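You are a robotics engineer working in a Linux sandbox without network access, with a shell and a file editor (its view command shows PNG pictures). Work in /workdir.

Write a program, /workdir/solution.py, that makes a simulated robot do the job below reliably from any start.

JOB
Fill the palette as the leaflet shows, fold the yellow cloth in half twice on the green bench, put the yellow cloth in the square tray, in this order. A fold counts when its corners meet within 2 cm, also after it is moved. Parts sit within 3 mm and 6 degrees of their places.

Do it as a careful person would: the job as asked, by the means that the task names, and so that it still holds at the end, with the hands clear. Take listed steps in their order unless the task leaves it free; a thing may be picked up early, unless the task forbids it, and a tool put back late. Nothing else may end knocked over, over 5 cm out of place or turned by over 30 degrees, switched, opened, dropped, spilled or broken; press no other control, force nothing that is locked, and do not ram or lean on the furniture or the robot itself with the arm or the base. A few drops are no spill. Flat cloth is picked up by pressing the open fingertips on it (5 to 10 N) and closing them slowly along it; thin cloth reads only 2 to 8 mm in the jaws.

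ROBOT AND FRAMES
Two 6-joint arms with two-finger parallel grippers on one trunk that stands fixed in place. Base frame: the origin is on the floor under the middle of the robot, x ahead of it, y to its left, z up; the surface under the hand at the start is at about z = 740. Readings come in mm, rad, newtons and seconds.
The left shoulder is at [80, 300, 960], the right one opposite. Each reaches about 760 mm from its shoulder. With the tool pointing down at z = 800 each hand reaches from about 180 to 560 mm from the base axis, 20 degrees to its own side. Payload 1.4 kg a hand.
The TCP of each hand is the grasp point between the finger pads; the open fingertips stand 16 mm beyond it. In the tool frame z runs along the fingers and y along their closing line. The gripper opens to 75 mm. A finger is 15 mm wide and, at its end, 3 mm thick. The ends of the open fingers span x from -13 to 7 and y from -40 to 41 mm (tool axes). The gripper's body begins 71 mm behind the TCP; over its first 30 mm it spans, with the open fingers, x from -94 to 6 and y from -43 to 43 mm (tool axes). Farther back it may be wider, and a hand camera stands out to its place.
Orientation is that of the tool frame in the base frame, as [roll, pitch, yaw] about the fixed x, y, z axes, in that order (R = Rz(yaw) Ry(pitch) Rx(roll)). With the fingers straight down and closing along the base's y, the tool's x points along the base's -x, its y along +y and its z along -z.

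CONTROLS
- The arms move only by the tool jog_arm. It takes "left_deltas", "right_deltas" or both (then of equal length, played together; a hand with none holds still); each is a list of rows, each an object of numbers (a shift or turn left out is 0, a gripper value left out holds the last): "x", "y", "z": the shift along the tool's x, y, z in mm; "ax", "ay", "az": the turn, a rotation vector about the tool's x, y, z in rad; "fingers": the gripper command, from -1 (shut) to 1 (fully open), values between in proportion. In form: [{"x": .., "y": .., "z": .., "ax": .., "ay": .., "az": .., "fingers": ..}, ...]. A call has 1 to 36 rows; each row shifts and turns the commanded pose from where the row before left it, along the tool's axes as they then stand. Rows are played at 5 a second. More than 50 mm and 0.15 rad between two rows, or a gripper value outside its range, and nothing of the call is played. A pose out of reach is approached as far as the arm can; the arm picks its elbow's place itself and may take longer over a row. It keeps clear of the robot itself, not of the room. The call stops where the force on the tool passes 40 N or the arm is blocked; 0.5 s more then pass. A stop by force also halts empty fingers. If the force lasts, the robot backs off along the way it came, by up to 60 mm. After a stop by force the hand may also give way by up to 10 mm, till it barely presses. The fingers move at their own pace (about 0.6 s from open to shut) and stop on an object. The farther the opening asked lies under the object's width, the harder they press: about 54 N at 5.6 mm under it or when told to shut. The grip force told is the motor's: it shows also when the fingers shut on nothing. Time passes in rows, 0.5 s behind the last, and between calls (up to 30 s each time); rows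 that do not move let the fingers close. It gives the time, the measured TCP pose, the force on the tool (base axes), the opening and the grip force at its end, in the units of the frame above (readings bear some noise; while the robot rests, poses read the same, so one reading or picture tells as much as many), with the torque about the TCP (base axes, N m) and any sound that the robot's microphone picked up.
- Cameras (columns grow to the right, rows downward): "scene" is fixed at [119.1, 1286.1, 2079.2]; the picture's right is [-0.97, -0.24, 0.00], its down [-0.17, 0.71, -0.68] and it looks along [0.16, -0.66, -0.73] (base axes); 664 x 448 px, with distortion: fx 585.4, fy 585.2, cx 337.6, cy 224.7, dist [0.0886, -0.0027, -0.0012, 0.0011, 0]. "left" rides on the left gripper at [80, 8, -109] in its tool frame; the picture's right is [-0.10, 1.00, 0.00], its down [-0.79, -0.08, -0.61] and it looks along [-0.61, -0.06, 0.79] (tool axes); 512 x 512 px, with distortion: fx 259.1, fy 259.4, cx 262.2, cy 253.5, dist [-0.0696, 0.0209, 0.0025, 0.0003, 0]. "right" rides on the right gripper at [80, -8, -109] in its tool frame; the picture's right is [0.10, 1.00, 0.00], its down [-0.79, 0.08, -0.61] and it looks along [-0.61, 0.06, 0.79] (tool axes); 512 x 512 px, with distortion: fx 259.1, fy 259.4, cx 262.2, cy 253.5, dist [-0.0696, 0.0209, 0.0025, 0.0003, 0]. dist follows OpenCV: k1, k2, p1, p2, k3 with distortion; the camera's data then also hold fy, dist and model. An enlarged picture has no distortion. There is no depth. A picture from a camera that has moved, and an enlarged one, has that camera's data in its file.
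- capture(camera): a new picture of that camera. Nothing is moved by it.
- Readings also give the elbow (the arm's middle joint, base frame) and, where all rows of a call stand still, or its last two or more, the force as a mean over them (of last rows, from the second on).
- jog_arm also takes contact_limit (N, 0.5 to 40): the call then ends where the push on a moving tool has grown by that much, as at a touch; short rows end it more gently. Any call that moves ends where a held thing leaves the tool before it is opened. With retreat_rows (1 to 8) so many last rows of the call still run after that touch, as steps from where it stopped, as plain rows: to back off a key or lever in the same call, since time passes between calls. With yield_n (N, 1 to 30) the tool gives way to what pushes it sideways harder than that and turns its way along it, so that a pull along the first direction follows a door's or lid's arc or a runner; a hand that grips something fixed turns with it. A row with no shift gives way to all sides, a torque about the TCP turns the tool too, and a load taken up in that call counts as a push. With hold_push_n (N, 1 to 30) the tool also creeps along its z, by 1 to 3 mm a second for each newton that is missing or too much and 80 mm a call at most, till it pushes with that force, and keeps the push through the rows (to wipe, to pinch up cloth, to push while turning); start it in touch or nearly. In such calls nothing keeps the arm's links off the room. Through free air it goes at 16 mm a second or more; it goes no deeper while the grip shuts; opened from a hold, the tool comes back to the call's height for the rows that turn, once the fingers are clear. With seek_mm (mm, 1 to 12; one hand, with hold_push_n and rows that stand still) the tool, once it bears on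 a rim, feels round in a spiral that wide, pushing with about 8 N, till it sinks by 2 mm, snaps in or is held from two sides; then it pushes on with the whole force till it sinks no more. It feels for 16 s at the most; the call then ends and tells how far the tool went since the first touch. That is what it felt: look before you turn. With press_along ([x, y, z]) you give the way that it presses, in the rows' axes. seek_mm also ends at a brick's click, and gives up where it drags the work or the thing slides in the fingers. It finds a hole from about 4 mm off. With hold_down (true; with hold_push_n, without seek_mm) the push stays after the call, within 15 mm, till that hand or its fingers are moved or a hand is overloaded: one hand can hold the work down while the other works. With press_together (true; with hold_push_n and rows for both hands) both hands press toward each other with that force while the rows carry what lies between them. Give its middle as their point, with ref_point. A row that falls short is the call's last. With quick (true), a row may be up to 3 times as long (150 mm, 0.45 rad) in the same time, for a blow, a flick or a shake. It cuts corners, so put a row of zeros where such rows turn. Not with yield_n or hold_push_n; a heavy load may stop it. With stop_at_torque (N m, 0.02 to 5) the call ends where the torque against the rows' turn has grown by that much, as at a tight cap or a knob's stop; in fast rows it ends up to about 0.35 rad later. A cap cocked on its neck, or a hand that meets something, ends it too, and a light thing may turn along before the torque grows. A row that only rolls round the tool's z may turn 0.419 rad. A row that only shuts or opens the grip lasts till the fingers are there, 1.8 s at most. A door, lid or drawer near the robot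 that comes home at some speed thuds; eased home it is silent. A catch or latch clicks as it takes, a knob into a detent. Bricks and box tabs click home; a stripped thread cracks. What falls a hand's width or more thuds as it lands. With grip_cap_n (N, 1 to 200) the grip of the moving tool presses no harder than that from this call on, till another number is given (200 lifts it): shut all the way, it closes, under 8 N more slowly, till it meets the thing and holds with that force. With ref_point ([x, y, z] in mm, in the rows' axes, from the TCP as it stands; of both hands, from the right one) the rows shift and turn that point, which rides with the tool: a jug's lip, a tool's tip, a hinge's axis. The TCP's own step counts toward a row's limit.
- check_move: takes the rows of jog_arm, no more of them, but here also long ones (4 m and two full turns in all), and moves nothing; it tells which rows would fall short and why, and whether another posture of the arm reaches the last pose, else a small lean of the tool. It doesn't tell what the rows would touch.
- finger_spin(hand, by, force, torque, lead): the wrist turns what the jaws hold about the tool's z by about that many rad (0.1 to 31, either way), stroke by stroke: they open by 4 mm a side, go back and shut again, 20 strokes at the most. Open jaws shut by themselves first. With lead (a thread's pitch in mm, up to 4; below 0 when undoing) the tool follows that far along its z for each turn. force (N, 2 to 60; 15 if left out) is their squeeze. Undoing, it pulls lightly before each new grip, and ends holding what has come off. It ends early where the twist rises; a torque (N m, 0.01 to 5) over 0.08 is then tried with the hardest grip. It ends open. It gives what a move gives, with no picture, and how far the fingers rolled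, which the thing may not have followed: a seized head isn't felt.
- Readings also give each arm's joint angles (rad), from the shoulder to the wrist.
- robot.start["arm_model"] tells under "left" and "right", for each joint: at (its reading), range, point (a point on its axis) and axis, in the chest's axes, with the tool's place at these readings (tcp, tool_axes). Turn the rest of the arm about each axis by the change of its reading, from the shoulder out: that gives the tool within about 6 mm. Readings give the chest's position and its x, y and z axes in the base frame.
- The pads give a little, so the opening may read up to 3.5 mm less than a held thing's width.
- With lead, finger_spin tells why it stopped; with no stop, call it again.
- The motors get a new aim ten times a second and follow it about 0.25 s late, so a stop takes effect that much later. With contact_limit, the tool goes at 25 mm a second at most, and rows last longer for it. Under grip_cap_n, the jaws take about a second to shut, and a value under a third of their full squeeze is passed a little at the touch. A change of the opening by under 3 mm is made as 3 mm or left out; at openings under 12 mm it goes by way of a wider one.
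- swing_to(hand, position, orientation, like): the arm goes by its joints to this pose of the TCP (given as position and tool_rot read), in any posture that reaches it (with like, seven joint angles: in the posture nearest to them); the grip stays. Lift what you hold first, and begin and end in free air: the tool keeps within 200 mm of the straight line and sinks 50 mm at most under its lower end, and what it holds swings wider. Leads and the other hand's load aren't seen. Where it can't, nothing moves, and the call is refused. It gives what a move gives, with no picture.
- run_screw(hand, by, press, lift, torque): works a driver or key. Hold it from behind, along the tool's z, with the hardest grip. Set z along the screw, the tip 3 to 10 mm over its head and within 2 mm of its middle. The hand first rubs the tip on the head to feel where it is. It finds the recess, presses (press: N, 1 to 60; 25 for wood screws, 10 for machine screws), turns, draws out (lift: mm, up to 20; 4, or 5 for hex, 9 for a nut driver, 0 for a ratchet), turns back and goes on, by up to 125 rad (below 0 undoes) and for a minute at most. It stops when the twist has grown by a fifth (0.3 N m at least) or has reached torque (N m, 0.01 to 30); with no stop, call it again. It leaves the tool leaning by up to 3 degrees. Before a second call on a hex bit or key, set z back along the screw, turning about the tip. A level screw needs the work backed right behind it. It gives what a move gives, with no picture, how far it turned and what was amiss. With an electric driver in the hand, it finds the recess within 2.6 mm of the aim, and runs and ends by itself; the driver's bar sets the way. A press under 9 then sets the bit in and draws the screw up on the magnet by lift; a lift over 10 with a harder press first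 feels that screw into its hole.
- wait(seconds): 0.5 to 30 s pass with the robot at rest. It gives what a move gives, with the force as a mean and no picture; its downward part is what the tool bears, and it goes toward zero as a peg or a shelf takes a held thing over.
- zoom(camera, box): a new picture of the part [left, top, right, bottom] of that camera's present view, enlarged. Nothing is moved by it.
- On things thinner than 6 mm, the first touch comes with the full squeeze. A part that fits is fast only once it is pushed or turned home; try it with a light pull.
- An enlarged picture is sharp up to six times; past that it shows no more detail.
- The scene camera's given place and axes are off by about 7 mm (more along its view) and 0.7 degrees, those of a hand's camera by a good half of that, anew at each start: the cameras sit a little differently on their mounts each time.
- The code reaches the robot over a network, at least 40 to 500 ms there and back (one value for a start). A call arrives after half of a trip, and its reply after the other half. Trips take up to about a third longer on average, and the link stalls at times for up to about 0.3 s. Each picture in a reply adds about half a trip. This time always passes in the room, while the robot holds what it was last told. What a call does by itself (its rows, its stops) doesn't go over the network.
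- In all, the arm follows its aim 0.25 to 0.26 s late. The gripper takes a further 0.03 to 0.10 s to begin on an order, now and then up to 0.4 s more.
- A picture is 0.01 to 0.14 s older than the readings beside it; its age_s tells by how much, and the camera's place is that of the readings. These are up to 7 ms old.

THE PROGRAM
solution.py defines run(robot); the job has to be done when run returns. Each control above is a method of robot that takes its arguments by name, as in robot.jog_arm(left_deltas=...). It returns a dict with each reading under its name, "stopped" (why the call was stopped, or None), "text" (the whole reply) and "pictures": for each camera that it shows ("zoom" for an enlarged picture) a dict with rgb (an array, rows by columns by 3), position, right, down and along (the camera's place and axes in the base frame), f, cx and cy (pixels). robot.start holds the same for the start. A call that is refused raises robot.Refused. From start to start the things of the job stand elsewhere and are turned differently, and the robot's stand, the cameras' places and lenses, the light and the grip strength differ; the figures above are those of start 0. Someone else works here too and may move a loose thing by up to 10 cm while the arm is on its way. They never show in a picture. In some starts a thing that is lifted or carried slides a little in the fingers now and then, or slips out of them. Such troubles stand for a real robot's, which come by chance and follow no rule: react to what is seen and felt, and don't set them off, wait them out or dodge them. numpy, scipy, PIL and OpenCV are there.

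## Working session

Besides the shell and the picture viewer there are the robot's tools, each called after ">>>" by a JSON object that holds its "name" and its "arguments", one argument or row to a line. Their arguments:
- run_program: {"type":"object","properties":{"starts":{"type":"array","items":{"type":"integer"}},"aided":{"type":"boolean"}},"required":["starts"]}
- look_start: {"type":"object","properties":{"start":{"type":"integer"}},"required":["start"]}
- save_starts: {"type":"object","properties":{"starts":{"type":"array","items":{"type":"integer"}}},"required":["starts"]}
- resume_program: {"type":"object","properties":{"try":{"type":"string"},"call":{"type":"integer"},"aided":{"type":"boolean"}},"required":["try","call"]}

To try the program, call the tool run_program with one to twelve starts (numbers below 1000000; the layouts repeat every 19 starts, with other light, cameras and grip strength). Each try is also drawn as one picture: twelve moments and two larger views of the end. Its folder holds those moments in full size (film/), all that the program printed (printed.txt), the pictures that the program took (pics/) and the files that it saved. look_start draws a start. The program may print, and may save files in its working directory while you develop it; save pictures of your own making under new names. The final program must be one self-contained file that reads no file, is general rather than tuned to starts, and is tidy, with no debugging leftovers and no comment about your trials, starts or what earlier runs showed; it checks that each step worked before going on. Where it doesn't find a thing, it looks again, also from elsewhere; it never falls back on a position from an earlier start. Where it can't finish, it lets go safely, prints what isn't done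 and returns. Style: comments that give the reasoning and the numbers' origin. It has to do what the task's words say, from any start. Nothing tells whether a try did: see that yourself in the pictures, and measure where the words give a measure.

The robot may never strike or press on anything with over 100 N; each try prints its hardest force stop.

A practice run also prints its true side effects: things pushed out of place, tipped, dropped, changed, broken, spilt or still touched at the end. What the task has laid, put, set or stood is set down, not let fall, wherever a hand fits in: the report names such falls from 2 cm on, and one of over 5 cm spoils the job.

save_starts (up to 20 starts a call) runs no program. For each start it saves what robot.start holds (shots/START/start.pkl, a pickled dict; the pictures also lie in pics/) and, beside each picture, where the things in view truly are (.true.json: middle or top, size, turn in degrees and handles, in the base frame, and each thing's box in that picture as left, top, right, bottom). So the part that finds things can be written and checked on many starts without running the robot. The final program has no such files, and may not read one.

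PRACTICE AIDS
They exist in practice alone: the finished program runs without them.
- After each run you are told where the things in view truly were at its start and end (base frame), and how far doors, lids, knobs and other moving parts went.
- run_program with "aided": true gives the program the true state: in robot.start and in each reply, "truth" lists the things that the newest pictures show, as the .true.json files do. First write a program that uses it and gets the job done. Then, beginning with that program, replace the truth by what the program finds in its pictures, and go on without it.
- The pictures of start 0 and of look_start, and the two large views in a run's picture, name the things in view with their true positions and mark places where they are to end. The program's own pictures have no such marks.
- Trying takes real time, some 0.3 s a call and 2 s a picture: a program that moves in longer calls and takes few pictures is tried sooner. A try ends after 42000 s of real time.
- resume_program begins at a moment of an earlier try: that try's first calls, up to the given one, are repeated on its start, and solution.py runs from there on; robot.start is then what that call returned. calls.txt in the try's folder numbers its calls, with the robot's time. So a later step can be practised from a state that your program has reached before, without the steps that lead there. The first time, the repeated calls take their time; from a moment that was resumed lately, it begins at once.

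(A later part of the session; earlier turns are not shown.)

```bash
cd /workdir; cat src/10_base.py; cat exp/dev.py exp/cl.py
```

```text
import cv2
import numpy as np
from scipy import ndimage
from scipy.optimize import least_squares
from scipy.spatial.transform import Rotation

# Lengths are in mm and angles in rad. A pose is a 4 x 4 matrix in the base frame.
DEG = np.pi / 180
UP = np.array([0.0, 0.0, 1.0])
BENCH = 740.0  # height of the bench top; the calibration takes it as its datum


class GiveUp(Exception):
    """A step can't be done."""


class Disturbed(Exception):
    """A move didn't run as planned; the step has to look again and start over."""


# ------------------------------------------------------------------ geometry

def rot_x(a):
    c, s = np.cos(a), np.sin(a)
    return np.array([[1, 0, 0], [0, c, -s], [0, s, c]])


def rot_y(a):
    c, s = np.cos(a), np.sin(a)
    return np.array([[c, 0, s], [0, 1, 0], [-s, 0, c]])


def rot_z(a):
    c, s = np.cos(a), np.sin(a)
    return np.array([[c, -s, 0], [s, c, 0], [0, 0, 1]])


def rot(vector):
    return cv2.Rodrigues(np.array(vector, float))[0]


def rot_vector(R):
    return Rotation.from_matrix(R).as_rotvec()


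def pose(p=(0, 0, 0), R=np.eye(3)):
    T = np.eye(4)
    T[:3, :3], T[:3, 3] = R, p
    return T


def inverse(T):
    return pose(-T[:3, :3].T @ T[:3, 3], T[:3, :3].T)


def apply(T, points):
    return np.asarray(points, float) @ T[:3, :3].T + T[:3, 3]


def shifted(T, by):
    return pose(T[:3, 3] + by, T[:3, :3])


def norm(v):
    return np.linalg.norm(v, axis=-1)


def unit(v):
    v = np.asarray(v, float)
    return v / np.maximum(norm(v), 1e-9)[..., None]


def heading(v):
    return np.arctan2(v[1], v[0])


def level(angle):
    """The level unit vector with that heading."""
    return np.array([np.cos(angle), np.sin(angle), 0.0])


def wrap(angle):
    return (angle + np.pi) % (2 * np.pi) - np.pi


def at_height(xy, z):
    return np.array([xy[0], xy[1], z], float)


def hand_down(yaw, lean=0.0, toward=None):
    """Fingers down with the camera looking along `yaw`, then leant so that they point `toward` a heading."""
    toward = yaw if toward is None else toward
    return rot_z(toward) @ rot_y(-lean) @ rot_z(yaw - toward) @ rot_y(np.pi)


# ------------------------------------------------------------------ the arms

# Link lengths of robot.start["arm_model"], brought to zero angles. Joints: base yaw, three
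# parallel pitches, wrist yaw, roll. The left arm is the mirror image of the right one.
UPPER_ARM, FOREARM, WRIST, SHOULDER_OUT = 264.0, np.array([-60.0, 0, 245.0]), 74.0, 20.0
WRIST_TO_TCP = np.array([44.0, 0, 166.3])
# The joints' ranges. The arm is straight at an elbow angle of 0.24 rad; near that it jitters and may flip.
JOINT_LOW = np.array([-2.5, -1.53, 0.45, -1.53, -1.53, -2.05])
JOINT_HIGH = np.array([2.5, 2.05, 3.05, 1.53, 1.53, 2.05])
ROW_MM, ROW_RAD, CALL_ROWS = 45.0, 0.135, 36  # just inside the limits of jog_arm
ROW_JOINT = 0.16  # what a joint follows in one row without falling behind
JAW = 75.0
# What the calibration expects of an arm (see Arm.set_errors), and the spread about it.
USUAL_ERRORS = np.r_[np.zeros(6), np.array([0.3, 0.1, 0.9]) * DEG, np.zeros(9)]
ERROR_SPREAD = np.r_[np.array([0.7, 0.6, 0.6, 2.0, 2.0, 3.0, 0.3, 0.3, 0.3]) * DEG,
                     np.full(3, 4.0), np.full(3, 0.4 * DEG), np.full(3, 4.0)]


def hand_points(opening):
    """Outermost points of a hand (tool axes): four of the fingertips, then finger roots, camera and wrist motors."""
    tip, root = opening / 2 + 2.5, max(43, opening / 2 + 30)
    return np.array([[x, side * y, z] for x, y, z in
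                     [(6, tip, 16), (-4, tip, 16), (10, root, -68), (-94, root, -68), (98, 22, -95), (98, 22, -130),
                      (-95, 45, -170), (5, 45, -170), (-95, 45, -280), (5, 45, -280)] for side in (-1, 1)], float)


class Arm:
    """Kinematics of one arm, and the map between the poses that are read and the true ones."""

    def __init__(self, name, start):
        self.name = name
        self.side = 1 if name == "left" else -1
        self.base = np.array([60.0, 300.0 * self.side, 960.0])
        self.update(start)
        self.aim = self.read                # the commanded pose, in the terms of the readings
        self.opening = self.width           # the commanded opening
        self.given_mount = inverse(self.read) @ camera_pose(start["pictures"][name])
        self.white_balance = np.ones(3, np.float32)
        self.set_errors(USUAL_ERRORS)
        self.lens = View(start["pictures"][name], self)

    def update(self, reply):
        turn = Rotation.from_euler("xyz", reply[self.name + "_tool_rot"]).as_matrix()
        self.read = pose(reply[self.name + "_position"], turn)
        self.width = reply[self.name + "_gripper_width"]
        self.force = np.array(reply[self.name + "_ft_force"])

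    def set_errors(self, errors):
        """Six joint zero errors, three sags, the camera's shift and turn, and the TCP's error amid its work space."""
        self.errors = errors
        middle = self.joints(pose(self.base + [330, 0, -160], hand_down(0)))
        self.offset = errors[15:18] + (self.forward(middle) - self.forward(middle + self.bend(middle)))[:3, 3]
        self.mount = pose(self.given_mount[:3, 3] + errors[9:12], rot(errors[12:15]) @ self.given_mount[:3, :3])

    def bend(self, q):
        """How far the links stand from their motors: a zero error, and a sag that grows with the lever."""
        upper, fore, hand = np.sin(q[1]), np.sin(q[1] + q[2] - 0.24), np.sin(q[1] + q[2] + q[3])
        levers = [0, upper + 0.6 * fore + 0.2 * hand - 0.8, fore + 0.3 * hand - 0.9, hand, 0, 0]
        return self.errors[:6] + np.r_[0, self.errors[6:9], 0, 0] * levers

    def forward(self, q):
        pitch = np.cumsum(q[1:4])
        wrist = (rot_y(pitch[0]) @ UP * UPPER_ARM + rot_y(pitch[1]) @ FOREARM
                 + rot_y(pitch[2]) @ UP * WRIST + [SHOULDER_OUT, 0, 0])
        R = rot_z(q[0]) @ rot_y(pitch[2]) @ rot_x(q[4]) @ rot_z(q[5])
        return pose(self.base + rot_z(q[0]) @ wrist + R @ WRIST_TO_TCP, R)

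    def joints(self, T):
        """The elbow-up joint angles of a pose; too far away, they are those of the straight arm."""
        wrist = T[:3, 3] - T[:3, :3] @ WRIST_TO_TCP - self.base
        yaw = heading(wrist)
        M = rot_z(-yaw) @ T[:3, :3]
        pitch = np.arctan2(M[0, 2], M[2, 2]) % (2 * np.pi)
        out = norm(wrist[:2]) - SHOULDER_OUT - WRIST * np.sin(pitch)
        up = wrist[2] - WRIST * np.cos(pitch)
        fore = norm(FOREARM)
        bow = np.arccos(np.clip((out ** 2 + up ** 2 - UPPER_ARM ** 2 - fore ** 2) / (2 * UPPER_ARM * fore), -1, 1))
        shoulder = np.arctan2(out, up) - np.arctan2(fore * np.sin(bow), UPPER_ARM + fore * np.cos(bow))
        elbow = bow + np.arctan2(-FOREARM[0], FOREARM[2])
        return np.array([yaw, shoulder, elbow, pitch - shoulder - elbow,
                         -np.arcsin(np.clip(M[1, 2], -1, 1)), np.arctan2(M[1, 0], M[1, 1])])

    def true_of(self, read):
        q = self.joints(read)
        return shifted(self.forward(q + self.bend(q)), self.offset)

    def motors_for(self, T):
        q = self.joints(shifted(T, -self.offset))
        return q - self.bend(q - self.bend(q))

    def read_of(self, T):
        return self.forward(self.motors_for(T))

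    def slack(self, T):
        """How far (rad) the nearest joint is from its end at a true pose; below 0 it is out of reach."""
        q = self.joints(shifted(T, -self.offset))
        both = np.array([q, q - self.bend(q)])  # the links have their stops, the motors their ranges
        # Near the straight arm, the elbow turns about three times as fast as the other joints.
        return min((both - JOINT_LOW).min(), (JOINT_HIGH - both).min(), (q[2] - JOINT_LOW[2]) / 3)

    def within_reach(self, T):
        """A waypoint in free air, or the nearest that the joints allow."""
        if self.slack(T) > 0.02:
            return T
        q = np.clip(self.joints(shifted(T, -self.offset)), JOINT_LOW + 0.12, JOINT_HIGH - 0.12)
        return shifted(self.forward(q), self.offset)

    @property
    def pose(self):
        return self.true_of(self.read)

    @property
    def goal(self):
        """The true pose that the present command stands for."""
        return self.true_of(self.aim)

    def between(self, start, q_end, share):
        """A straight line for the TCP, with the turn of a move by joints, which never winds the wrist up."""
        q_start = self.joints(start)
        by_joints = self.forward(q_start + share * (q_end - q_start))
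        straight = pose((1 - share) * start[:3, 3] + share * self.forward(q_end)[:3, 3], by_joints[:3, :3])
        for part in np.linspace(1, 0, 11):
            T = shifted(by_joints, part * (straight[:3, 3] - by_joints[:3, 3]))
            q = self.joints(T)
            if np.all(q > JOINT_LOW) and np.all(q < JOINT_HIGH):
                break
        return T


class Rig:
    """The robot: moves in true poses, and pictures with true camera poses."""

    def __init__(self, robot):
        self.robot = robot
        self.left, self.right = Arm("left", robot.start), Arm("right", robot.start)
        self.arms = (self.left, self.right)
        self.moved = False

    def other(self, arm):
        return self.right if arm is self.left else self.left

    def take(self, reply):
        for arm in self.arms:
            arm.update(reply)
        return reply

    def wait(self, seconds=0.5):
        self.take(self.robot.wait(seconds=seconds))

    def rest(self):
        """Waits till the hands stand still. Once they were seen to swing, one calm reading may be chance."""
        needed = int(self.moved)
        for _ in range(12):
            if needed == 0:
                break
            before = [arm.read for arm in self.arms]
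            self.wait()
            gone = max(norm(arm.read[:3, 3] - T[:3, 3]) for arm, T in zip(self.arms, before))
            needed = needed - 1 if gone < 0.5 else 1 + (gone > 1.5)
        self.moved = False

    def send(self, rows, **options):
        """Plays rows ({arm: list}); gives why they were stopped, or None."""
        self.moved = True
        for first in range(0, len(next(iter(rows.values()))), CALL_ROWS):
            deltas = {arm.name + "_deltas": part[first:first + CALL_ROWS] for arm, part in rows.items()}
            reply = self.take(self.robot.jog_arm(**deltas, **options))
            if reply["stopped"] or "out of reach" in reply["text"]:
                return reply["stopped"] or "the hand fell short"
        return None

    def play(self, paths, step=ROW_MM, opening=None, loaded=False, **options):
        """Moves the arms together through true poses ({arm: [poses]}), `step` mm a row at most.

        `loaded` tells that the hands are meant to end held back by something.
        """
        aims = {arm: [arm.aim] for arm in paths}
        for ends in zip(*paths.values()):
            if any(arm.slack(T) < 0 for arm, T in zip(paths, ends)):
                raise Disturbed("a pose is out of reach")
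            goals = [arm.motors_for(T) for arm, T in zip(paths, ends)]
            count = 1
            while True:
                legs = [[aims[arm][-1]] + [arm.between(aims[arm][-1], q, (i + 1) / count) for i in range(count)]
                        for arm, q in zip(paths, goals)]
                steps = [inverse(a) @ b for leg in legs for a, b in zip(leg, leg[1:])]
                turns = [np.abs(np.diff([arm.joints(T) for T in leg], axis=0)).max() for arm, leg in zip(paths, legs)]
                excess = max(max(norm(d[:3, 3]) / step, norm(rot_vector(d[:3, :3])) / ROW_RAD) for d in steps)
                excess = max(excess, min(max(turns) / ROW_JOINT, 30 / count)) / (3 if options.get("quick") else 1)
                if excess <= 1:
                    break
                count = int(np.ceil(count * excess))
            for arm, leg in zip(paths, legs):
                aims[arm] += leg[1:]
        rows = {}
        for arm, chain in aims.items():
            if opening is not None:
                arm.opening = opening
            steps = [inverse(a) @ b for a, b in zip(chain, chain[1:])]
            rows[arm] = [row(d[:3, 3], rot_vector(d[:3, :3]), arm.opening) for d in steps]
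        stopped = self.send(rows, **options)
        for arm, chain in aims.items():
            # The robot doesn't tell its command, and shifts it at stops and after pressing. In free
            # air the tool rests within 5 mm of it, so the readings draw the belief back.
            miss = inverse(chain[-1]) @ arm.read
            share = 1.0 if stopped else 0.0 if loaded else 1.0 if norm(miss[:3, 3]) > 7 else 0.4
            arm.aim = chain[-1] @ pose(share * miss[:3, 3], rot(share * rot_vector(miss[:3, :3])))
        return stopped

    def move_both(self, paths, **options):
        stopped = self.play(paths, **options)
        if stopped:
            raise Disturbed(stopped)

    def move(self, arm, *path, **options):
        self.move_both({arm: list(path)}, **options)

    def settle(self, goals, within=1.5, tries=4):
        """Takes out what the joints' friction leaves between the hands and their poses ({arm: pose})."""
        for _ in range(tries):
            off = {arm: [T] for arm, T in goals.items() if norm(T[:3, 3] - arm.pose[:3, 3]) > within}
            if not off:
                return
            for arm in off:
                arm.aim = arm.read
            self.move_both(off)

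    def fingers(self, arms, opening, rows=1, **options):
        """Brings the jaws to an opening, evenly over so many rows."""
        steps = {arm: [{"fingers": finger_command(w)} for w in np.linspace(arm.opening, opening, rows + 1)[1:]] for arm in arms}
        for arm in arms:
            arm.opening = opening
        return self.send(steps, **options)

    def look(self, arm, point=None, span=None):
        """A picture of a hand's camera; with a point, enlarged so that it is `span` mm wide there."""
        self.rest()  # a picture is older than the pose that comes with it
        if point is None:
            picture = self.robot.capture(camera=arm.name)["pictures"][arm.name]
        else:
            local = apply(inverse(arm.pose @ arm.mount), point)
            half = np.clip(span / 2 * arm.lens.focal[0] / norm(local), 43, 255)
            middle = np.clip(arm.lens.pixels(local), half, 512 - half)
            box = [int(v) for v in (*(middle - half), *(middle + half))]
            picture = self.robot.zoom(camera=arm.name, box=box)["pictures"]["zoom"]
        arm.read = camera_pose(picture) @ inverse(arm.given_mount)
        return View(picture, arm)


def finger_command(opening):
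    return float(np.clip(2 * opening / JAW - 1, -1, 1))


def row(shift, turn, opening):
    return dict(zip(("x", "y", "z", "ax", "ay", "az", "fingers"), map(float, [*shift, *turn, finger_command(opening)])))


def camera_pose(picture):
    axes = np.column_stack([picture["right"], picture["down"], picture["along"]])
    return pose(picture["position"], Rotation.from_matrix(axes).as_matrix())


# ---- dev helpers
import pickle,time,os,traceback
np.set_printoptions(precision=1,suppress=True,linewidth=200)
LOG=[]; TAG=['']; TRUTH={}; LIMIT=[900,3,3000]; TROUBLES=[0]; T0=time.time()
class Spy:
    def __init__(s,robot): s.r=robot; s.start=robot.start; s.Refused=robot.Refused; s.time=robot.start.get('time',0); s.note(robot.start); s.last=robot.start
    def note(s,r):
        for t in r.get('truth') or []:
            if 'centre' in t: TRUTH[t['name']]=t
        s.time=r.get('time',s.time); s.last=r
        if 'time' in r: s.reading=r
    def __getattr__(s,n):
        f=getattr(s.r,n)
        def g(**k):
            s.calls=s.__dict__.get('calls',0)+1
            if s.time-s.start.get('time',0)>LIMIT[0] or time.time()-T0>LIMIT[2]: raise KeyboardInterrupt('watchdog time')
            if TROUBLES[0]>LIMIT[1]: raise KeyboardInterrupt('watchdog troubles')
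            r=f(**k); s.note(r)
            if 'time' in r and 'yellow cloth' in TRUTH: print(s.calls,TAG[0],r['time'],r['left_position'],r['right_position'],r['left_gripper_width'],r['right_gripper_width'],r['left_ft_force'][2],r['right_ft_force'][2],TRUTH['yellow cloth']['own_corners'],file=open('trace.txt','a'))
            odd=[x for x in r if len(x)>22 and 'joint' not in x and 'times' not in x]
            if odd or r.get('stopped'): note('  call',s.calls,n,r.get('stopped'),[(x,r[x]) for x in odd])
            return r
        return g
_look=Rig.look
def look(self,arm,*a):
    v=_look(self,arm,*a)
    LOG.append(dict(cam=arm.name,tag=TAG[0],pic=dict(rgb=v.rgb,f=v.focal[0],fy=v.focal[1],cx=v.centre[0],cy=v.centre[1],dist=v.dist),read=v.read,width=v.width,errors=arm.errors.copy(),given=arm.given_mount,wb=arm.white_balance,
        truth={k:dict(t) for k,t in TRUTH.items()},time=self.robot.time,call=self.robot.__dict__.get('calls',0),poses={a.name:a.pose for a in self.arms},widths={a.name:a.width for a in self.arms}))
    v.index=len(LOG)-1
    return v
Rig.look=look
def save(**k): pickle.dump(LOG,open('log.pkl','wb')); pickle.dump(k,open('state.pkl','wb'))
def true_pose(name):
    t=TRUTH[name]; return pose(t['centre'],rot_z(t['yaw']*DEG))
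START=int(os.path.basename(os.getcwd()).split('start')[-1].split('_')[0]) if 'start' in os.path.basename(os.getcwd()) else -1
def setup(robot,fresh=False):
    "rig with the calibration cached for this start"
    robot=Spy(robot); f=f'/workdir/cal/{START}.pkl'
    if os.path.exists(f) and not fresh:
        c=pickle.load(open(f,'rb'))
        if 'left' not in robot.start.get('pictures',{}) or 'right' not in robot.start['pictures']:
            robot.start=dict(robot.wait(seconds=.5)); robot.start['pictures']={n:dict(p,rgb=np.zeros((512,512,3),'u1')) for n,p in c['pics'].items()}
        rig=Rig(robot)
        for a in rig.arms: a.given_mount=c[a.name]['given']; a.set_errors(c[a.name]['errors']); a.white_balance=c[a.name]['wb']
        return rig,c['pal']
    rig=Rig(robot); TAG[0]='cal'; pal=calibrate(rig)
    pics={n:{k:v for k,v in robot.start['pictures'][n].items() if k!='rgb'} for n in ('left','right')}
    c={a.name:dict(given=a.given_mount,errors=a.errors,wb=a.white_balance) for a in rig.arms}|dict(pal=pal,pics=pics)
    pickle.dump(c,open('cal.pkl','wb'))
    try: pickle.dump(c,open(f,'wb'))
    except Exception as e: print('cannot cache',e)
    return rig,pal
def scene(rig,box=None,tag=None):
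    p=(rig.robot.capture(camera='scene')['pictures']['scene'] if box is None else rig.robot.zoom(camera='scene',box=box)['pictures']['zoom'])
    LOG.append(dict(cam='scene',tag=tag or TAG[0],pic=p,truth={k:dict(t) for k,t in TRUTH.items()},time=rig.robot.time,call=rig.robot.calls))
def scene_at(rig,p,size=500,tag=None):
    c=rig.robot.start['pictures'].get('scene') or pickle.load(open(f'/workdir/shots/{START}/start.pkl','rb'))['pictures']['scene']
    q=apply(inverse(camera_pose(c)),p); u=q[:2]/q[2]*c['f']+[c['cx'],c['cy']]; h=size/2/q[2]*c['f']
    u=np.clip(u,h,[664-h,448-h]); scene(rig,[int(u[0]-h),int(u[1]-h),int(u[0]+h),int(u[1]+h)],tag)
def own(): return np.array(TRUTH['yellow cloth']['own_corners'])
def run(robot):
    t0=time.time(); rig=None
    try:
        rig,pal=setup(robot); main(rig,pal)
    except (Exception,KeyboardInterrupt) as e:
        tb=traceback.extract_tb(e.__traceback__); print('EXC',repr(e)[:150],[(f.name,f.lineno) for f in tb][1:])
    finally:
        save(**STATE); print('real',round(time.time()-t0),rig and rig.robot.time)
STATE={}
def note(*a):
    TROUBLES[0]+=str(a[0]).startswith('TROUBLE'); print(*a,file=open('notes.txt','a'))
def pan_errs(pans):
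    o=[]
    for p in pans:
        tn=min([k for k in TRUTH if 'paint' in k],key=lambda k:norm(p.middle-TRUTH[k]['centre'])); u=TRUTH[tn]
        o.append(f"{p.hue}/{tn.split()[0]} {p.middle-u['centre']} {np.arccos(p.pose[2,2])/DEG:.0f}/{u['tilt']} {p.shade:.2f}")
    return o
def report(tag):
    C=own(); t=TRUTH['yellow cloth']; D=sorted(norm(C[i]-C[j]) for i in range(4) for j in range(i))
    note(tag,C.astype(int).tolist(),'d',np.round(D).astype(int),t['lies_open'],t['top_z'])
    return D
def DEV_PANS(points):
    return np.any([norm(points[...,:2]-t['centre'][:2])<18 for k,t in TRUTH.items() if 'paint' in k],axis=0)
def see(F,mid):
    F.cloth=c=see_cloth(F.rig,mid); f=c.frame(); report('SEEN')
    note('  area %.2f'%(c.area/SIDE**2),c.whole,norm(f-np.roll(f,1,0)),'call',F.rig.robot.calls,'log',len(LOG),'t',F.rig.robot.time)
    for k in c.corners: note('    ',k.point[:2],'h %.0f doubt %.1f true %.0f'%(k.height,k.doubt,norm(own()[:,:2]-k.point[:2]).min()))
    return c
import json
RNG=np.random.default_rng(START+1000*int(os.path.basename(os.getcwd())[:3]) if START>=0 else 0)
def DEV_PINCH(layers,corner):
    o,w=[[(-6,42),(8,32),(8,44)],[(-10,46),(8,40)],None,[(-12,62),(8,50)]][layers-1][RNG.integers(3 if layers==1 else 2)]
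    return o,w,float(RNG.choice([5,9]))
def DEV_TRIAL(arm,corner,point,inward,**k):
    C=own(); s=np.sign(arm.pose[:3,1]@inward) or 1; H=apply(inverse(arm.pose),C)*[1,s,1]; H=H[np.argsort(norm(H))][:k['layers']]
    k=dict(k,tag=TAG[0],arm=arm.name[0],x=point[0],y=point[1],doubt=corner.doubt,w1=arm.width,log=len(LOG)-1)
    k={a:(round(float(b),1) if not isinstance(b,str) else b) for a,b in k.items()}; k['held']=H.round().astype(int).tolist()
    print(json.dumps(k),file=open('trials.txt','a')); note('  pinch',k['arm'],k['outer'],k['open'],k['force'],'w',k['w0'],k['w1'],k['held'])
class TrueCorner:
    def __init__(s,p,mid): s.point=at_height(p,BENCH); s.inward=unit(at_height(mid-p,0)); s.height=0; s.doubt=0
def true_flat():
    C=own(); S=norm(C-np.roll(C,1,0)); m=C.mean(0)
    if S.min()<275 or TRUTH['yellow cloth']['lies_open']<0.92 or C[:,2].max()>756: return None
    C=sorted(C,key=lambda c:heading(c-m))
    return [TrueCorner(c,m) for c in C] if abs(heading(C[1]-C[0]))<0.3 else None
```

```bash
cd /workdir; cat src/35_bench.py src/60_clothsee.py src/50_tray.py
```

```text
# ------------------------------------------------------------------ the bench

# Under white light the bench has a hue of 85 to 110 degrees and a saturation near 0.18; board
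# and tray have 30 to 35 and 0.4 to 0.55, the cloth 37 to 50 (60 in a glare) and 0.6 or more.
TIPS = np.array([1.0, 0.0, 16.0])  # the middle of the fingertips' ends, in tool axes


def hue_and_saturation(colour):
    hsv = cv2.cvtColor(np.asarray(colour, np.float32).reshape(-1, 1, 3), cv2.COLOR_RGB2HSV).reshape(np.shape(colour))
    return hsv[..., 0], hsv[..., 1]


def materials(view):
    """Masks of the bench's green, of wood and of the cloth's yellow."""
    hue, saturation = hue_and_saturation(blur(view.colour, 0.7))
    clear = view.clear_of_hand()
    green = (hue > 62) & (hue < 135) & (saturation > 0.085) & (saturation < 0.32)
    yellow = (hue < 64) & (saturation > np.interp(hue, [33, 38, 50], [1.0, 0.55, 0.38]))
    wood = (hue > 27) & (hue < 42) & (saturation > 0.25) & (saturation < 0.66) & ~yellow
    return green & clear, wood & clear, yellow & clear


def depth_inside(mask, cell):
    """How far (mm) each cell of a mask lies from its edge."""
    return cv2.distanceTransform(mask.astype(np.uint8), cv2.DIST_L2, cv2.DIST_MASK_PRECISE) * cell


def largest_part(mask):
    labels, count = ndimage.label(mask)
    return labels == np.bincount(labels.ravel(), minlength=2)[1:].argmax() + 1


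def on_tips(point, R):
    """The TCP pose that puts the fingertips at a point."""
    return pose(point - R @ TIPS, R)


def tips_of(T):
    return apply(T, TIPS)


class Bench:
    """Maps of the bench, from pictures that both hands take from high above it."""

    grid = Grid((100, -600), (860, 760), 3.0)

    def __init__(self, views, palette):
        self.views, grid = views, self.grid
        votes = np.zeros((5,) + grid.shape)
        for view in views:
            green, wood, yellow = materials(view)
            # At half a pan's height, a cell is free air if bench or board shows behind it.
            for index, (mask, height) in enumerate([(green, 0), (wood, 9), (yellow, 5), (green | wood, 14), (view.clear_of_hand(), 14)]):
                votes[index] += view.from_above(mask, grid, BENCH + height)
        green, self.wood, yellow, free = votes[:4] > 0.5 * np.maximum(votes[4], 1)
        self.bare = ndimage.binary_opening(votes[0] > 0.5, iterations=2)
        self.cloth = largest_part(ndimage.binary_opening(yellow, iterations=2))
        self.to_cloth = depth_inside(~self.cloth, grid.cell)
        points = grid.points(PALETTE_TOP)
        local = apply(inverse(palette), points)
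        self.palette = within(local[..., 0], local[..., 1], np.add(PALETTE_HALF, 4))
        x, y = points[..., 0], points[..., 1]
        self.near = np.percentile(np.where(green, x, np.inf).min(1)[green.any(1)], 30)
        self.right_end = np.percentile(np.where(green, y, np.inf).min(0)[green.any(0)], 30)
        # All else that stands there is either large, as the leaflet and the shelves are, or may be a pan.
        standing = ~free & ~self.palette & (self.to_cloth > 6)
        solid = depth_inside(depth_inside(~standing, grid.cell) < 7, grid.cell) > 40
        self.large = depth_inside(~solid, grid.cell) < 36
        self.small = standing & ~self.large & (x > self.near)
        self.far = ndimage.minimum_filter1d(np.where(self.large & (x > 450), x, x.max()).min(1), 11)

    def has_room(self, points):
        """Whether points are clear of what stands at the back; the leaflet leans back by 0.73 mm a mm."""
        far = np.interp(points[:, 1], self.grid.low[1] + np.arange(len(self.far)) * self.grid.cell, self.far)
        return np.all(points[:, 0] < far + 0.6 * (points[:, 2] - BENCH))

    def allows(self, arm, T, floor=BENCH + 30, margin=0.05, opening=JAW):
        """Whether the arm reaches T, with the hand's body above `floor` and all of the hand in free room."""
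        body = apply(T, hand_points(opening)[4:])
        return body[:, 2].min() > floor and hand_is_clear(arm, T, BENCH - 25, margin, opening) and self.has_room(body)


def survey(rig, palette):
    """Looks over the whole bench with both hands, near to far, and parks them."""
    views = []
    rig.move_both({arm: [above(arm)] for arm in rig.arms}, opening=JAW)
    for x, z, lean in ((250, 1020, 0.0), (380, 1000, 0.15), (460, 1020, 0.42)):
        rig.move_both({arm: [pose([x, y, z], hand_down(0, lean))] for arm, y in zip(rig.arms, (330, -180))})
        views += [rig.look(arm) for arm in rig.arms]
    rig.move(rig.right, parked(rig.right))
    return Bench(views, palette)


def above(arm, height=BENCH + 130, T=None):
    """A pose, or the present one, raised till the fingertips are at a height; far out it also draws back."""
    low = arm.goal if T is None else T
    T = shifted(low, UP * max(0, height - tips_of(low)[2]))
    while arm.slack(T) < 0.02 and norm(T[:2, 3] - arm.base[:2]) > 300:
        T = shifted(T, -5 * level(heading(T[:3, 3] - arm.base)))
    return T if arm.slack(T) >= 0 else arm.within_reach(low)


def draw_back(rig):
    """Raises both hands, and takes those that are near the middle out toward their own sides."""
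    rig.move_both({arm: [above(arm, BENCH + 100)] for arm in rig.arms})
    rig.move_both({arm: [above(arm, BENCH + 130, shifted(arm.goal, [0, arm.side * max(0, 200 - arm.side * arm.goal[1, 3]), 0]))] for arm in rig.arms})


def hover(rig, bench, arm, point, distance, turn=0.0):
    """Brings a hand's camera to look at a point from as steeply above as it gets; tells whether it could."""
    outward = heading(point - arm.base)
    for lean in np.arange(0, 0.9, 0.08):
        for yaw in (turn, turn + 0.9, turn - 0.9, 1.7, -1.7):
            T = camera_on(arm, hand_down(outward + yaw, lean, outward), point, distance, (0, -0.55))
            if tips_of(T)[2] > BENCH + 70 and bench.allows(arm, T, BENCH + 90, 0.08):
                rig.move(arm, above(arm, min(tips_of(T)[2], BENCH + 100)), T)
                return True
    return False


def leaning(arm, tips, yaw, margin=0.08):
    """The fingertips at a point, the hand turned to `yaw` and leant outward no more than the reach needs."""
    for lean in np.arange(0, 1.5, 0.05):
        T = on_tips(tips, hand_down(yaw, lean, heading(tips - arm.base)))
        if arm.slack(T) > margin:
            return T
    raise Disturbed("a point is out of reach")


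def yaw_of(T):
    return heading(np.cross(T[:3, 1], UP))


def stances(bench, arm, tips, across):
    """The poses with the fingertips on a point and the jaws closing along a heading, each with its cost."""
    for yaw in (across - np.pi / 2, across + np.pi / 2):
        for lean in np.arange(-0.49, 0.71, 0.07):
            T = on_tips(tips, hand_down(yaw, lean))
            if bench.allows(arm, T, BENCH + 25, 0.07) and arm.slack(shifted(T, UP * 35)) > 0.02:
                yield abs(lean) + 0.2 * abs(arm.joints(T)[5]), T


def stance(bench, arm, tips, across):
    return min(stances(bench, arm, tips, across), key=lambda each: each[0], default=(0, None))[1]


def eased(arm, T):
    """A stance, leant about its closing line till the arm has room to press and to lift there."""
    for lean in sorted(np.arange(-6, 7) * 0.05, key=abs):
        leant = on_tips(tips_of(T), T[:3, :3] @ rot_y(lean))
        if min(arm.slack(shifted(leant, UP * up)) for up in (-5, 25)) > 0.04:
            return leant
    raise Disturbed("a point is out of reach")


def pitched(T, way, angle):
    """A pose turned about its fingertips, so that the hand leans toward a level direction."""
    return on_tips(tips_of(T), rot(np.cross(UP, way) * angle) @ T[:3, :3])


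def tilt_for(step, opening):
    """The tilt at which one fingertip stands `step` mm lower than the other; by 0.17 rad the cloth is caught."""
    return min(np.arctan2(step, opening + 3), 0.17)


def pinch(rig, arm, T, opening, force, way=None, step=0.0):
    """Presses the open fingertips on cloth from close above, and shuts them slowly along it.

    A level hand takes only the top layer. To take all layers at a rim that is `step` mm thick, the
    outer finger is kept that much lower, on the bench, and ploughs `way` toward the inner one.
    """
    way = level(heading(T[:3, 1])) if way is None else way
    T = pitched(T, -way, tilt_for(step, opening))
    rig.move(arm, shifted(T, UP * 10), step=20, opening=opening)
    rig.settle({arm: shifted(T, UP * 10)}, 1.5, 3)
    rig.play({arm: [shifted(T, -UP * 2)]}, step=6)
    down, forward, axis = np.array([-UP, way * (step > 0), np.cross(way, UP)]) @ T[:3, :3]

    def press(widths, turns):
        rows = [row(forward * go / 2, axis * turn, width) for width, turn, go in zip(widths, turns, -np.diff(widths, prepend=widths[0]))]
        return rig.send({arm: rows}, hold_push_n=force, press_along=down.tolist(), ref_point=TIPS.tolist())

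    press([opening] * 7, [0] * 7)  # the soft joints take two seconds to build up the push, and tilt the hand as they do
    for _ in range(3):
        widths = [opening, *np.linspace(opening, 0, int(opening / 4) + 1), 0]  # the jaws mangle steps under 3 mm
        tilt = np.arcsin(arm.pose[2, 1] * np.sign(arm.pose[:3, 1] @ way))
        stopped = press(widths, np.diff([tilt] + [tilt_for(step, width) for width in widths]))
        # The robot takes a ridge that shifts in the jaws for a thing that it has lost, and stops.
        if "left the tool" not in (stopped or ""):
            break
        opening = arm.width
    arm.opening, arm.aim = 0, arm.read


def draw_cloth_aside(rig, bench, height):
    """Takes the cloth where it is widest, and draws it to a bare place away from the pans."""
    grid, points = bench.grid, bench.grid.points(BENCH)
    middle = points[np.unravel_index(depth_inside(bench.cloth, grid.cell).argmax(), grid.shape)]
    taken = depth_inside(bench.bare | (bench.to_cloth < 12), grid.cell) < 12
    # A hidden pan most likely lies under the cloth's side that is toward the palette.
    cost = 2.0 * taken + (bench.to_cloth < 35) * np.clip(0.3 + (points[..., 1] - middle[1]) / 100, 0, 1.5)
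    moves = []
    for by in (length * level(angle) for length in (70, 100, 130) for angle in np.arange(0, 2 * np.pi, 0.25)):
        for arm in rig.arms:
            if norm((middle + by - arm.base)[:2]) < 540 and 270 < (middle + by)[0] < 510:
                moves.append((grid.sample(cost, points[bench.cloth] + by).mean() + norm(middle - arm.base) / 5000, arm, by))
    _, arm, by = min(moves, key=lambda move: move[0], default=(0, None, None))
    T = arm and stance(bench, arm, middle, heading(cv2.PCACompute(points[bench.cloth], None)[1][0]) + np.pi / 2)
    if T is None:
        raise Disturbed("the hand can't get at the cloth")
    note('aside', arm.name, middle, by)
    rig.move(rig.other(arm), above(rig.other(arm)), parked(rig.other(arm)))
    rig.move(arm, above(arm), above(arm, BENCH + 90, T), opening=55)
    pinch(rig, arm, T, 55, 5.0)
    rig.play({arm: [leaning(arm, middle + share * by + UP * z, yaw_of(T)) for share, z in ((0, height), (1, height), (1, 12))]}, step=25)
    rig.fingers([arm], 55)
    rig.move(arm, above(arm), parked(arm))


# ------------------------------------------------------------------ seeing the cloth

SIDE = 308.0           # of the square cloth, measured on pictures of it spread out
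CLOTH_TOP = BENCH + 1.5


class Tip:
    """A point of the cloth's outline in one picture, as it would lie if it were flat on the bench."""

    def __init__(self, view, one, other):
        """`one` and `other` are the outline's points on its two sides, from the tip outward."""
        lines = []
        for side in (one[3:], other[3:]):
            middle = side.mean(0)
            along = np.linalg.svd(side - middle)[2][0]
            lines.append((middle, along * np.sign(along @ (side[-1] - side[0]))))
        (a, self.first), (b, self.second) = lines
        meet = a + self.first * np.linalg.lstsq(np.column_stack([self.first, -self.second]), b - a, rcond=None)[0][0]
        self.blunt = norm(meet - one[0])
        self.bent = max(np.std(np.cross(side - middle, along)[:, 2]) for side, (middle, along) in zip((one[3:], other[3:]), lines))
        self.point = meet if self.blunt < 3 else one[0]
        self.inward = unit(self.first + self.second)
        self.angle = np.arccos(np.clip(self.first @ self.second, -1, 1))
        self.view = view
        # A real corner that lies flat is square, straight to 0.25 mm and sharp to 1.5 mm; the end of a fold is rounder.
        self.doubt = (abs(self.angle - np.pi / 2) / (35 * DEG) + max(0, self.bent - 0.25) / 0.5 + max(0, self.blunt - 1.5) / 1.5)


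def tips_in(view, reach=22):
    """The pointed parts of the cloth's outline, each judged by `reach` mm on both sides."""
    yellow = cv2.morphologyEx(materials(view)[2].astype(np.uint8), cv2.MORPH_OPEN, np.ones((2, 2), np.uint8))
    clear = cv2.erode(view.clear_of_hand().astype(np.uint8), np.ones((5, 5), np.uint8), borderValue=0)
    tips = []
    for contour in cv2.findContours(yellow, cv2.RETR_EXTERNAL, cv2.CHAIN_APPROX_NONE)[0]:
        if cv2.contourArea(contour) < 1000:
            continue
        pixels = ndimage.gaussian_filter1d(contour[:, 0].astype(float), 1.0, axis=0, mode="wrap")
        points = view.on_plane(pixels, CLOTH_TOP)
        run = np.r_[0, np.cumsum(norm(np.diff(points, axis=0)))]
        steps = np.arange(0, run[-1], 1.0)
        free = np.interp(steps, run, sample(clear, pixels)) > 0.99
        points = np.column_stack([np.interp(steps, run, column) for column in points.T])
        sense = np.sign(np.cross(points, np.roll(points, -1, axis=0))[:, 2].sum())
        turn = 0
        for span in (reach // 3, reach):
            back, ahead = points - np.roll(points, span, axis=0), np.roll(points, -span, axis=0) - points
            turn = turn + sense * np.arctan2(np.cross(back, ahead)[:, 2], (back * ahead).sum(1)) / 2
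        peaks = (turn == ndimage.maximum_filter1d(turn, reach, mode="wrap")) & (turn > 45 * DEG)
        for index in np.flatnonzero(peaks & ndimage.minimum_filter1d(free, reach + 1, mode="wrap")):
            sides = [(index + way * np.arange(reach)) % len(points) for way in (-1, 1)]
            tips.append(Tip(view, *(points[side[free[side]]] for side in sides)))
    return tips


def crossing(sightings):
    """Where the rays (view, point on the bench) meet, and by how much they miss that place."""
    across = [np.eye(3) - np.outer(ray, ray) for ray in (unit(point - view.pose[:3, 3]) for view, point in sightings)]
    points = [point for _, point in sightings]
    lowest = 0.003 * np.outer(UP, UP)  # a lone ray ends on the bench
    meet = np.linalg.solve(sum(across) + lowest, sum(A @ point for A, point in zip(across, points)) + lowest @ points[0])
    return meet, max(norm(A @ (meet - point)) for A, point in zip(across, points))


class Corner:
    """Where the rays to some tips meet, and how doubtful it is that a real corner lies flat there."""

    def __init__(self, tips):
        self.point, self.miss = crossing([(tip.view, tip.point) for tip in tips])
        self.height = self.point[2] - CLOTH_TOP
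        self.inward = unit(sum(tip.inward for tip in tips))
        lone = len({tip.view.arm for tip in tips}) == 1
        self.doubt = np.median([tip.doubt for tip in tips]) + max(0, self.height - 6) / 15 + 0.7 * lone
        self.point[2] = BENCH


class End:
    """A place to take the cloth by: a `flat` corner, or else something pointed. Its merit tells how likely a corner is in it."""

    def __init__(self, point, inward, merit, flat=False, height=0.0):
        self.point, self.inward, self.merit, self.flat, self.height = point, inward, merit, flat, max(height, 0)


class Cloth:
    """The cloth as pictures from several places show it."""

    grid = Grid((100, -600), (800, 600), 2.0)

    def __init__(self, views):
        grid = self.grid
        yellow, other = np.zeros((2,) + grid.shape)
        for view in views:
            mask = ndimage.binary_fill_holes(materials(view)[2])
            yellow += view.from_above(mask, grid, CLOTH_TOP)
            other += view.from_above(view.clear_of_hand(4) & ~mask, grid, CLOTH_TOP)
        self.mask = ndimage.binary_fill_holes(largest_part(ndimage.binary_opening(yellow > other + 0.4, iterations=2)))
        self.points = grid.points(BENCH)[self.mask]
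        self.area = len(self.points) * grid.cell ** 2
        if self.area < 4000:
            raise Disturbed("the cloth is nowhere to be seen")
        self.middle = self.points.mean(0)
        self.whole = (yellow + other)[ndimage.binary_dilation(self.mask, iterations=2)].min() > 0.3
        to_cloth = depth_inside(~self.mask, grid.cell)
        tips = sorted((tip for view in views for tip in tips_in(view) if grid.sample(to_cloth, tip.point[None])[0] < 25), key=lambda tip: tip.doubt)
        self.corners = []
        while tips:
            same = [tips.pop(0)]
            for tip in sorted(tips, key=lambda tip: norm(tip.point - same[0].point)):
                joined = Corner(same + [tip])
                if all(tip.view is not each.view for each in same) and tip.inward @ same[0].inward > 0.6 and joined.miss < 5 and -12 < joined.height < 50:
                    same.append(tip)
                    tips.remove(tip)
            if all(norm(Corner(same).point - corner.point) > 12 for corner in self.corners):
                self.corners.append(Corner(same))

    def frame(self):
        """The corners of the smallest rectangle round the cloth: near right, far right, far left, near left."""
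        box = np.array([at_height(xy, BENCH) for xy in cv2.boxPoints(cv2.minAreaRect(self.points[:, :2].astype(np.float32)))])
        return np.array(sorted(box, key=lambda corner: heading(corner - box.mean(0))))

    def lies_as(self, length, width):
        """Whether the outline fills a rectangle of about that size; the round of a fold adds some millimetres."""
        frame = self.frame()
        sides = np.sort(norm(frame[:2] - frame[1:3]))
        return np.abs(sides - [width + 5, length + 5]).max() < 25 and self.area > 0.8 * sides.prod()

    def corner_near(self, point, within):
        return min((corner for corner in self.corners if norm(corner.point - point) < within), key=lambda corner: corner.doubt, default=None)

    def ends(self):
        """Flat corners, the narrow lobes that the corners of a heap roll up into, and what else is pointed."""
        grid, places, ends = self.grid, self.grid.points(BENCH), []
        # A disc of 30 mm radius that is moved about in the outline gets within 13 mm of a square corner.
        core = depth_inside(self.mask, grid.cell) > 30
        beyond = (depth_inside(~core, grid.cell) - 30) * self.mask
        labels, count = ndimage.label(beyond > 4)
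        for cell in ndimage.maximum_position(beyond, labels, range(1, count + 1)):
            if beyond[cell] > 15 and core.any():
                point = places[cell]
                last = places[(labels == labels[cell]) & (beyond > beyond[cell] - 15)].mean(0)
                inward = unit(min(places[core], key=lambda place: norm(place - last)) - last)
                ends.append(End(last + inward * ((point - last) @ inward), inward, min(beyond[cell], 45) / 30))
        for corner in self.corners:
            wedge = corner.point + 55 * np.array([level(heading(corner.inward) + turn) for turn in (-0.5, 0, 0.5)])
            flat = corner.doubt < 2 and grid.sample(self.mask, wedge).min() > 0.5
            merit = np.interp(corner.doubt, [0.6, 2, 6], [1.5, 0.6, 0.2]) if flat else np.interp(corner.doubt, [2, 6], [0.5, 0.2])
            rivals = [end for end in ends if norm(end.point - corner.point) < 35]
            if all(end.merit < merit for end in rivals):
                ends = [end for end in ends if end not in rivals] + [End(corner.point, corner.inward, merit, flat, corner.height)]
        return ends


def see_cloth(rig, middle):
    """Both hands look down on the cloth, on its near part and on its far part."""
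    draw_back(rig)
    for _ in range(3):
        views = []
        for x in np.clip(middle[0] + np.array([-105, 10]), [255, 300], [400, 470]):
            places = {arm: np.array([x, np.clip(middle[1], -130, 130) + arm.side * 150, 1000]) for arm in rig.arms}
            rig.move_both({arm: [leaning(arm, place, 0.0)] for arm, place in places.items()}, opening=JAW)
            views += [rig.look(arm, middle, 470) for arm in rig.arms]
        cloth = Cloth(views)
        if cloth.whole and norm(cloth.middle - middle) < 110:
            break
        middle = cloth.middle
    return cloth


def yellow_near(view, point, reach):
    """The places level with a point, and within a reach of it, at which a picture shows the nearest piece of cloth."""
    grid, z = Grid(point - reach, point + reach, 0.6), max(point[2], CLOTH_TOP)
    places = grid.points(z)
    distance = norm(places - point)
    yellow = ndimage.binary_opening(view.from_above(materials(view)[2], grid, z) > 0.5, iterations=2) & (distance < reach)
    labels, _ = ndimage.label(yellow)
    return places[yellow & (labels == labels.flat[np.where(yellow, distance, np.inf).argmin()])]


def outermost(view, point, outward, reach, band=np.inf):
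    """The cloth's last point along a direction, near a point and within a band about the line through it; or None."""
    places = yellow_near(view, point, reach)
    places = places[abs((places - point) @ np.cross(UP, outward)) < band]
    if len(places) < 50:
        return None
    along = places @ outward
    last = places[along > along.max() - 0.7].mean(0)
    return last if norm(last - point) < reach - 4 else None


# ------------------------------------------------------------------ the tray

TRAY_HALF, TRAY_WALL = 110.0, 6.0
TRAY_FLOOR, TRAY_TOP = BENCH + 5, BENCH + 30


def find_tray(views):
    """The tray's pose at the height of its floor, turned by less than 45 degrees."""
    def shape(x, y):
        out = np.maximum(abs(x), abs(y)) - TRAY_HALF
        band, around = (out > -18) & (out < 0), (out >= 0) & (out < 18)
        return band / band.sum() - around / around.sum()

    # Upright walls stand where the pictures show wood both at their foot and at their top.
    grid = Bench.grid
    wood, other = np.zeros((2,) + grid.shape)
    for view in views:
        green, wooden, _ = materials(view)
        wood += view.from_above(wooden, grid, TRAY_TOP)
        other += np.maximum(view.from_above(green, grid, BENCH), view.from_above(green, grid, TRAY_TOP))
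    score, T = match_shape(np.clip(wood, 0, 1) * np.clip(1 - other, 0, 1), grid, shape, 185, np.arange(-45, 45, 1.5) * DEG)
    if score < 0.55:
        raise Disturbed("the tray is nowhere to be seen")
    return shifted(T, UP * TRAY_FLOOR)


def slide_tray(rig, bench, tray, goal):
    """Takes the tray by its right wall, and slides it along the bench to another pose: sideways first, then in or out."""
    arm = rig.right
    wall = at_height(apply(tray, [0, TRAY_WALL / 2 - TRAY_HALF, 0]), TRAY_TOP - 14)
    moves = [T @ inverse(tray) for T in (shifted(goal, [tray[0, 3] - goal[0, 3], 0, 0]), goal)]
    ways = [(cost, T) for cost, T in stances(bench, arm, wall, heading(tray[:3, 1]))
            if all(bench.allows(arm, move @ T, BENCH + 25, 0.04) for move in moves)]
    if not ways:
        raise Disturbed("the hand can't get at the tray")
    T = min(ways, key=lambda way: way[0])[1]
    rig.move(arm, above(arm), above(arm, BENCH + 90, T), shifted(T, UP * 30), opening=26)
    rig.settle({arm: shifted(T, UP * 30)}, 2, 2)
    rig.move(arm, T, step=10)
    rig.fingers([arm], 0)
    held = 2 < arm.width < 10
    if held:
        rig.move(arm, *[move @ T for move in moves], step=15)
    rig.fingers([arm], 22)
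    rig.move(arm, shifted(arm.pose, UP * 30), above(arm), step=25)
    if not held:
        raise Disturbed("the jaws didn't close on the tray")
```

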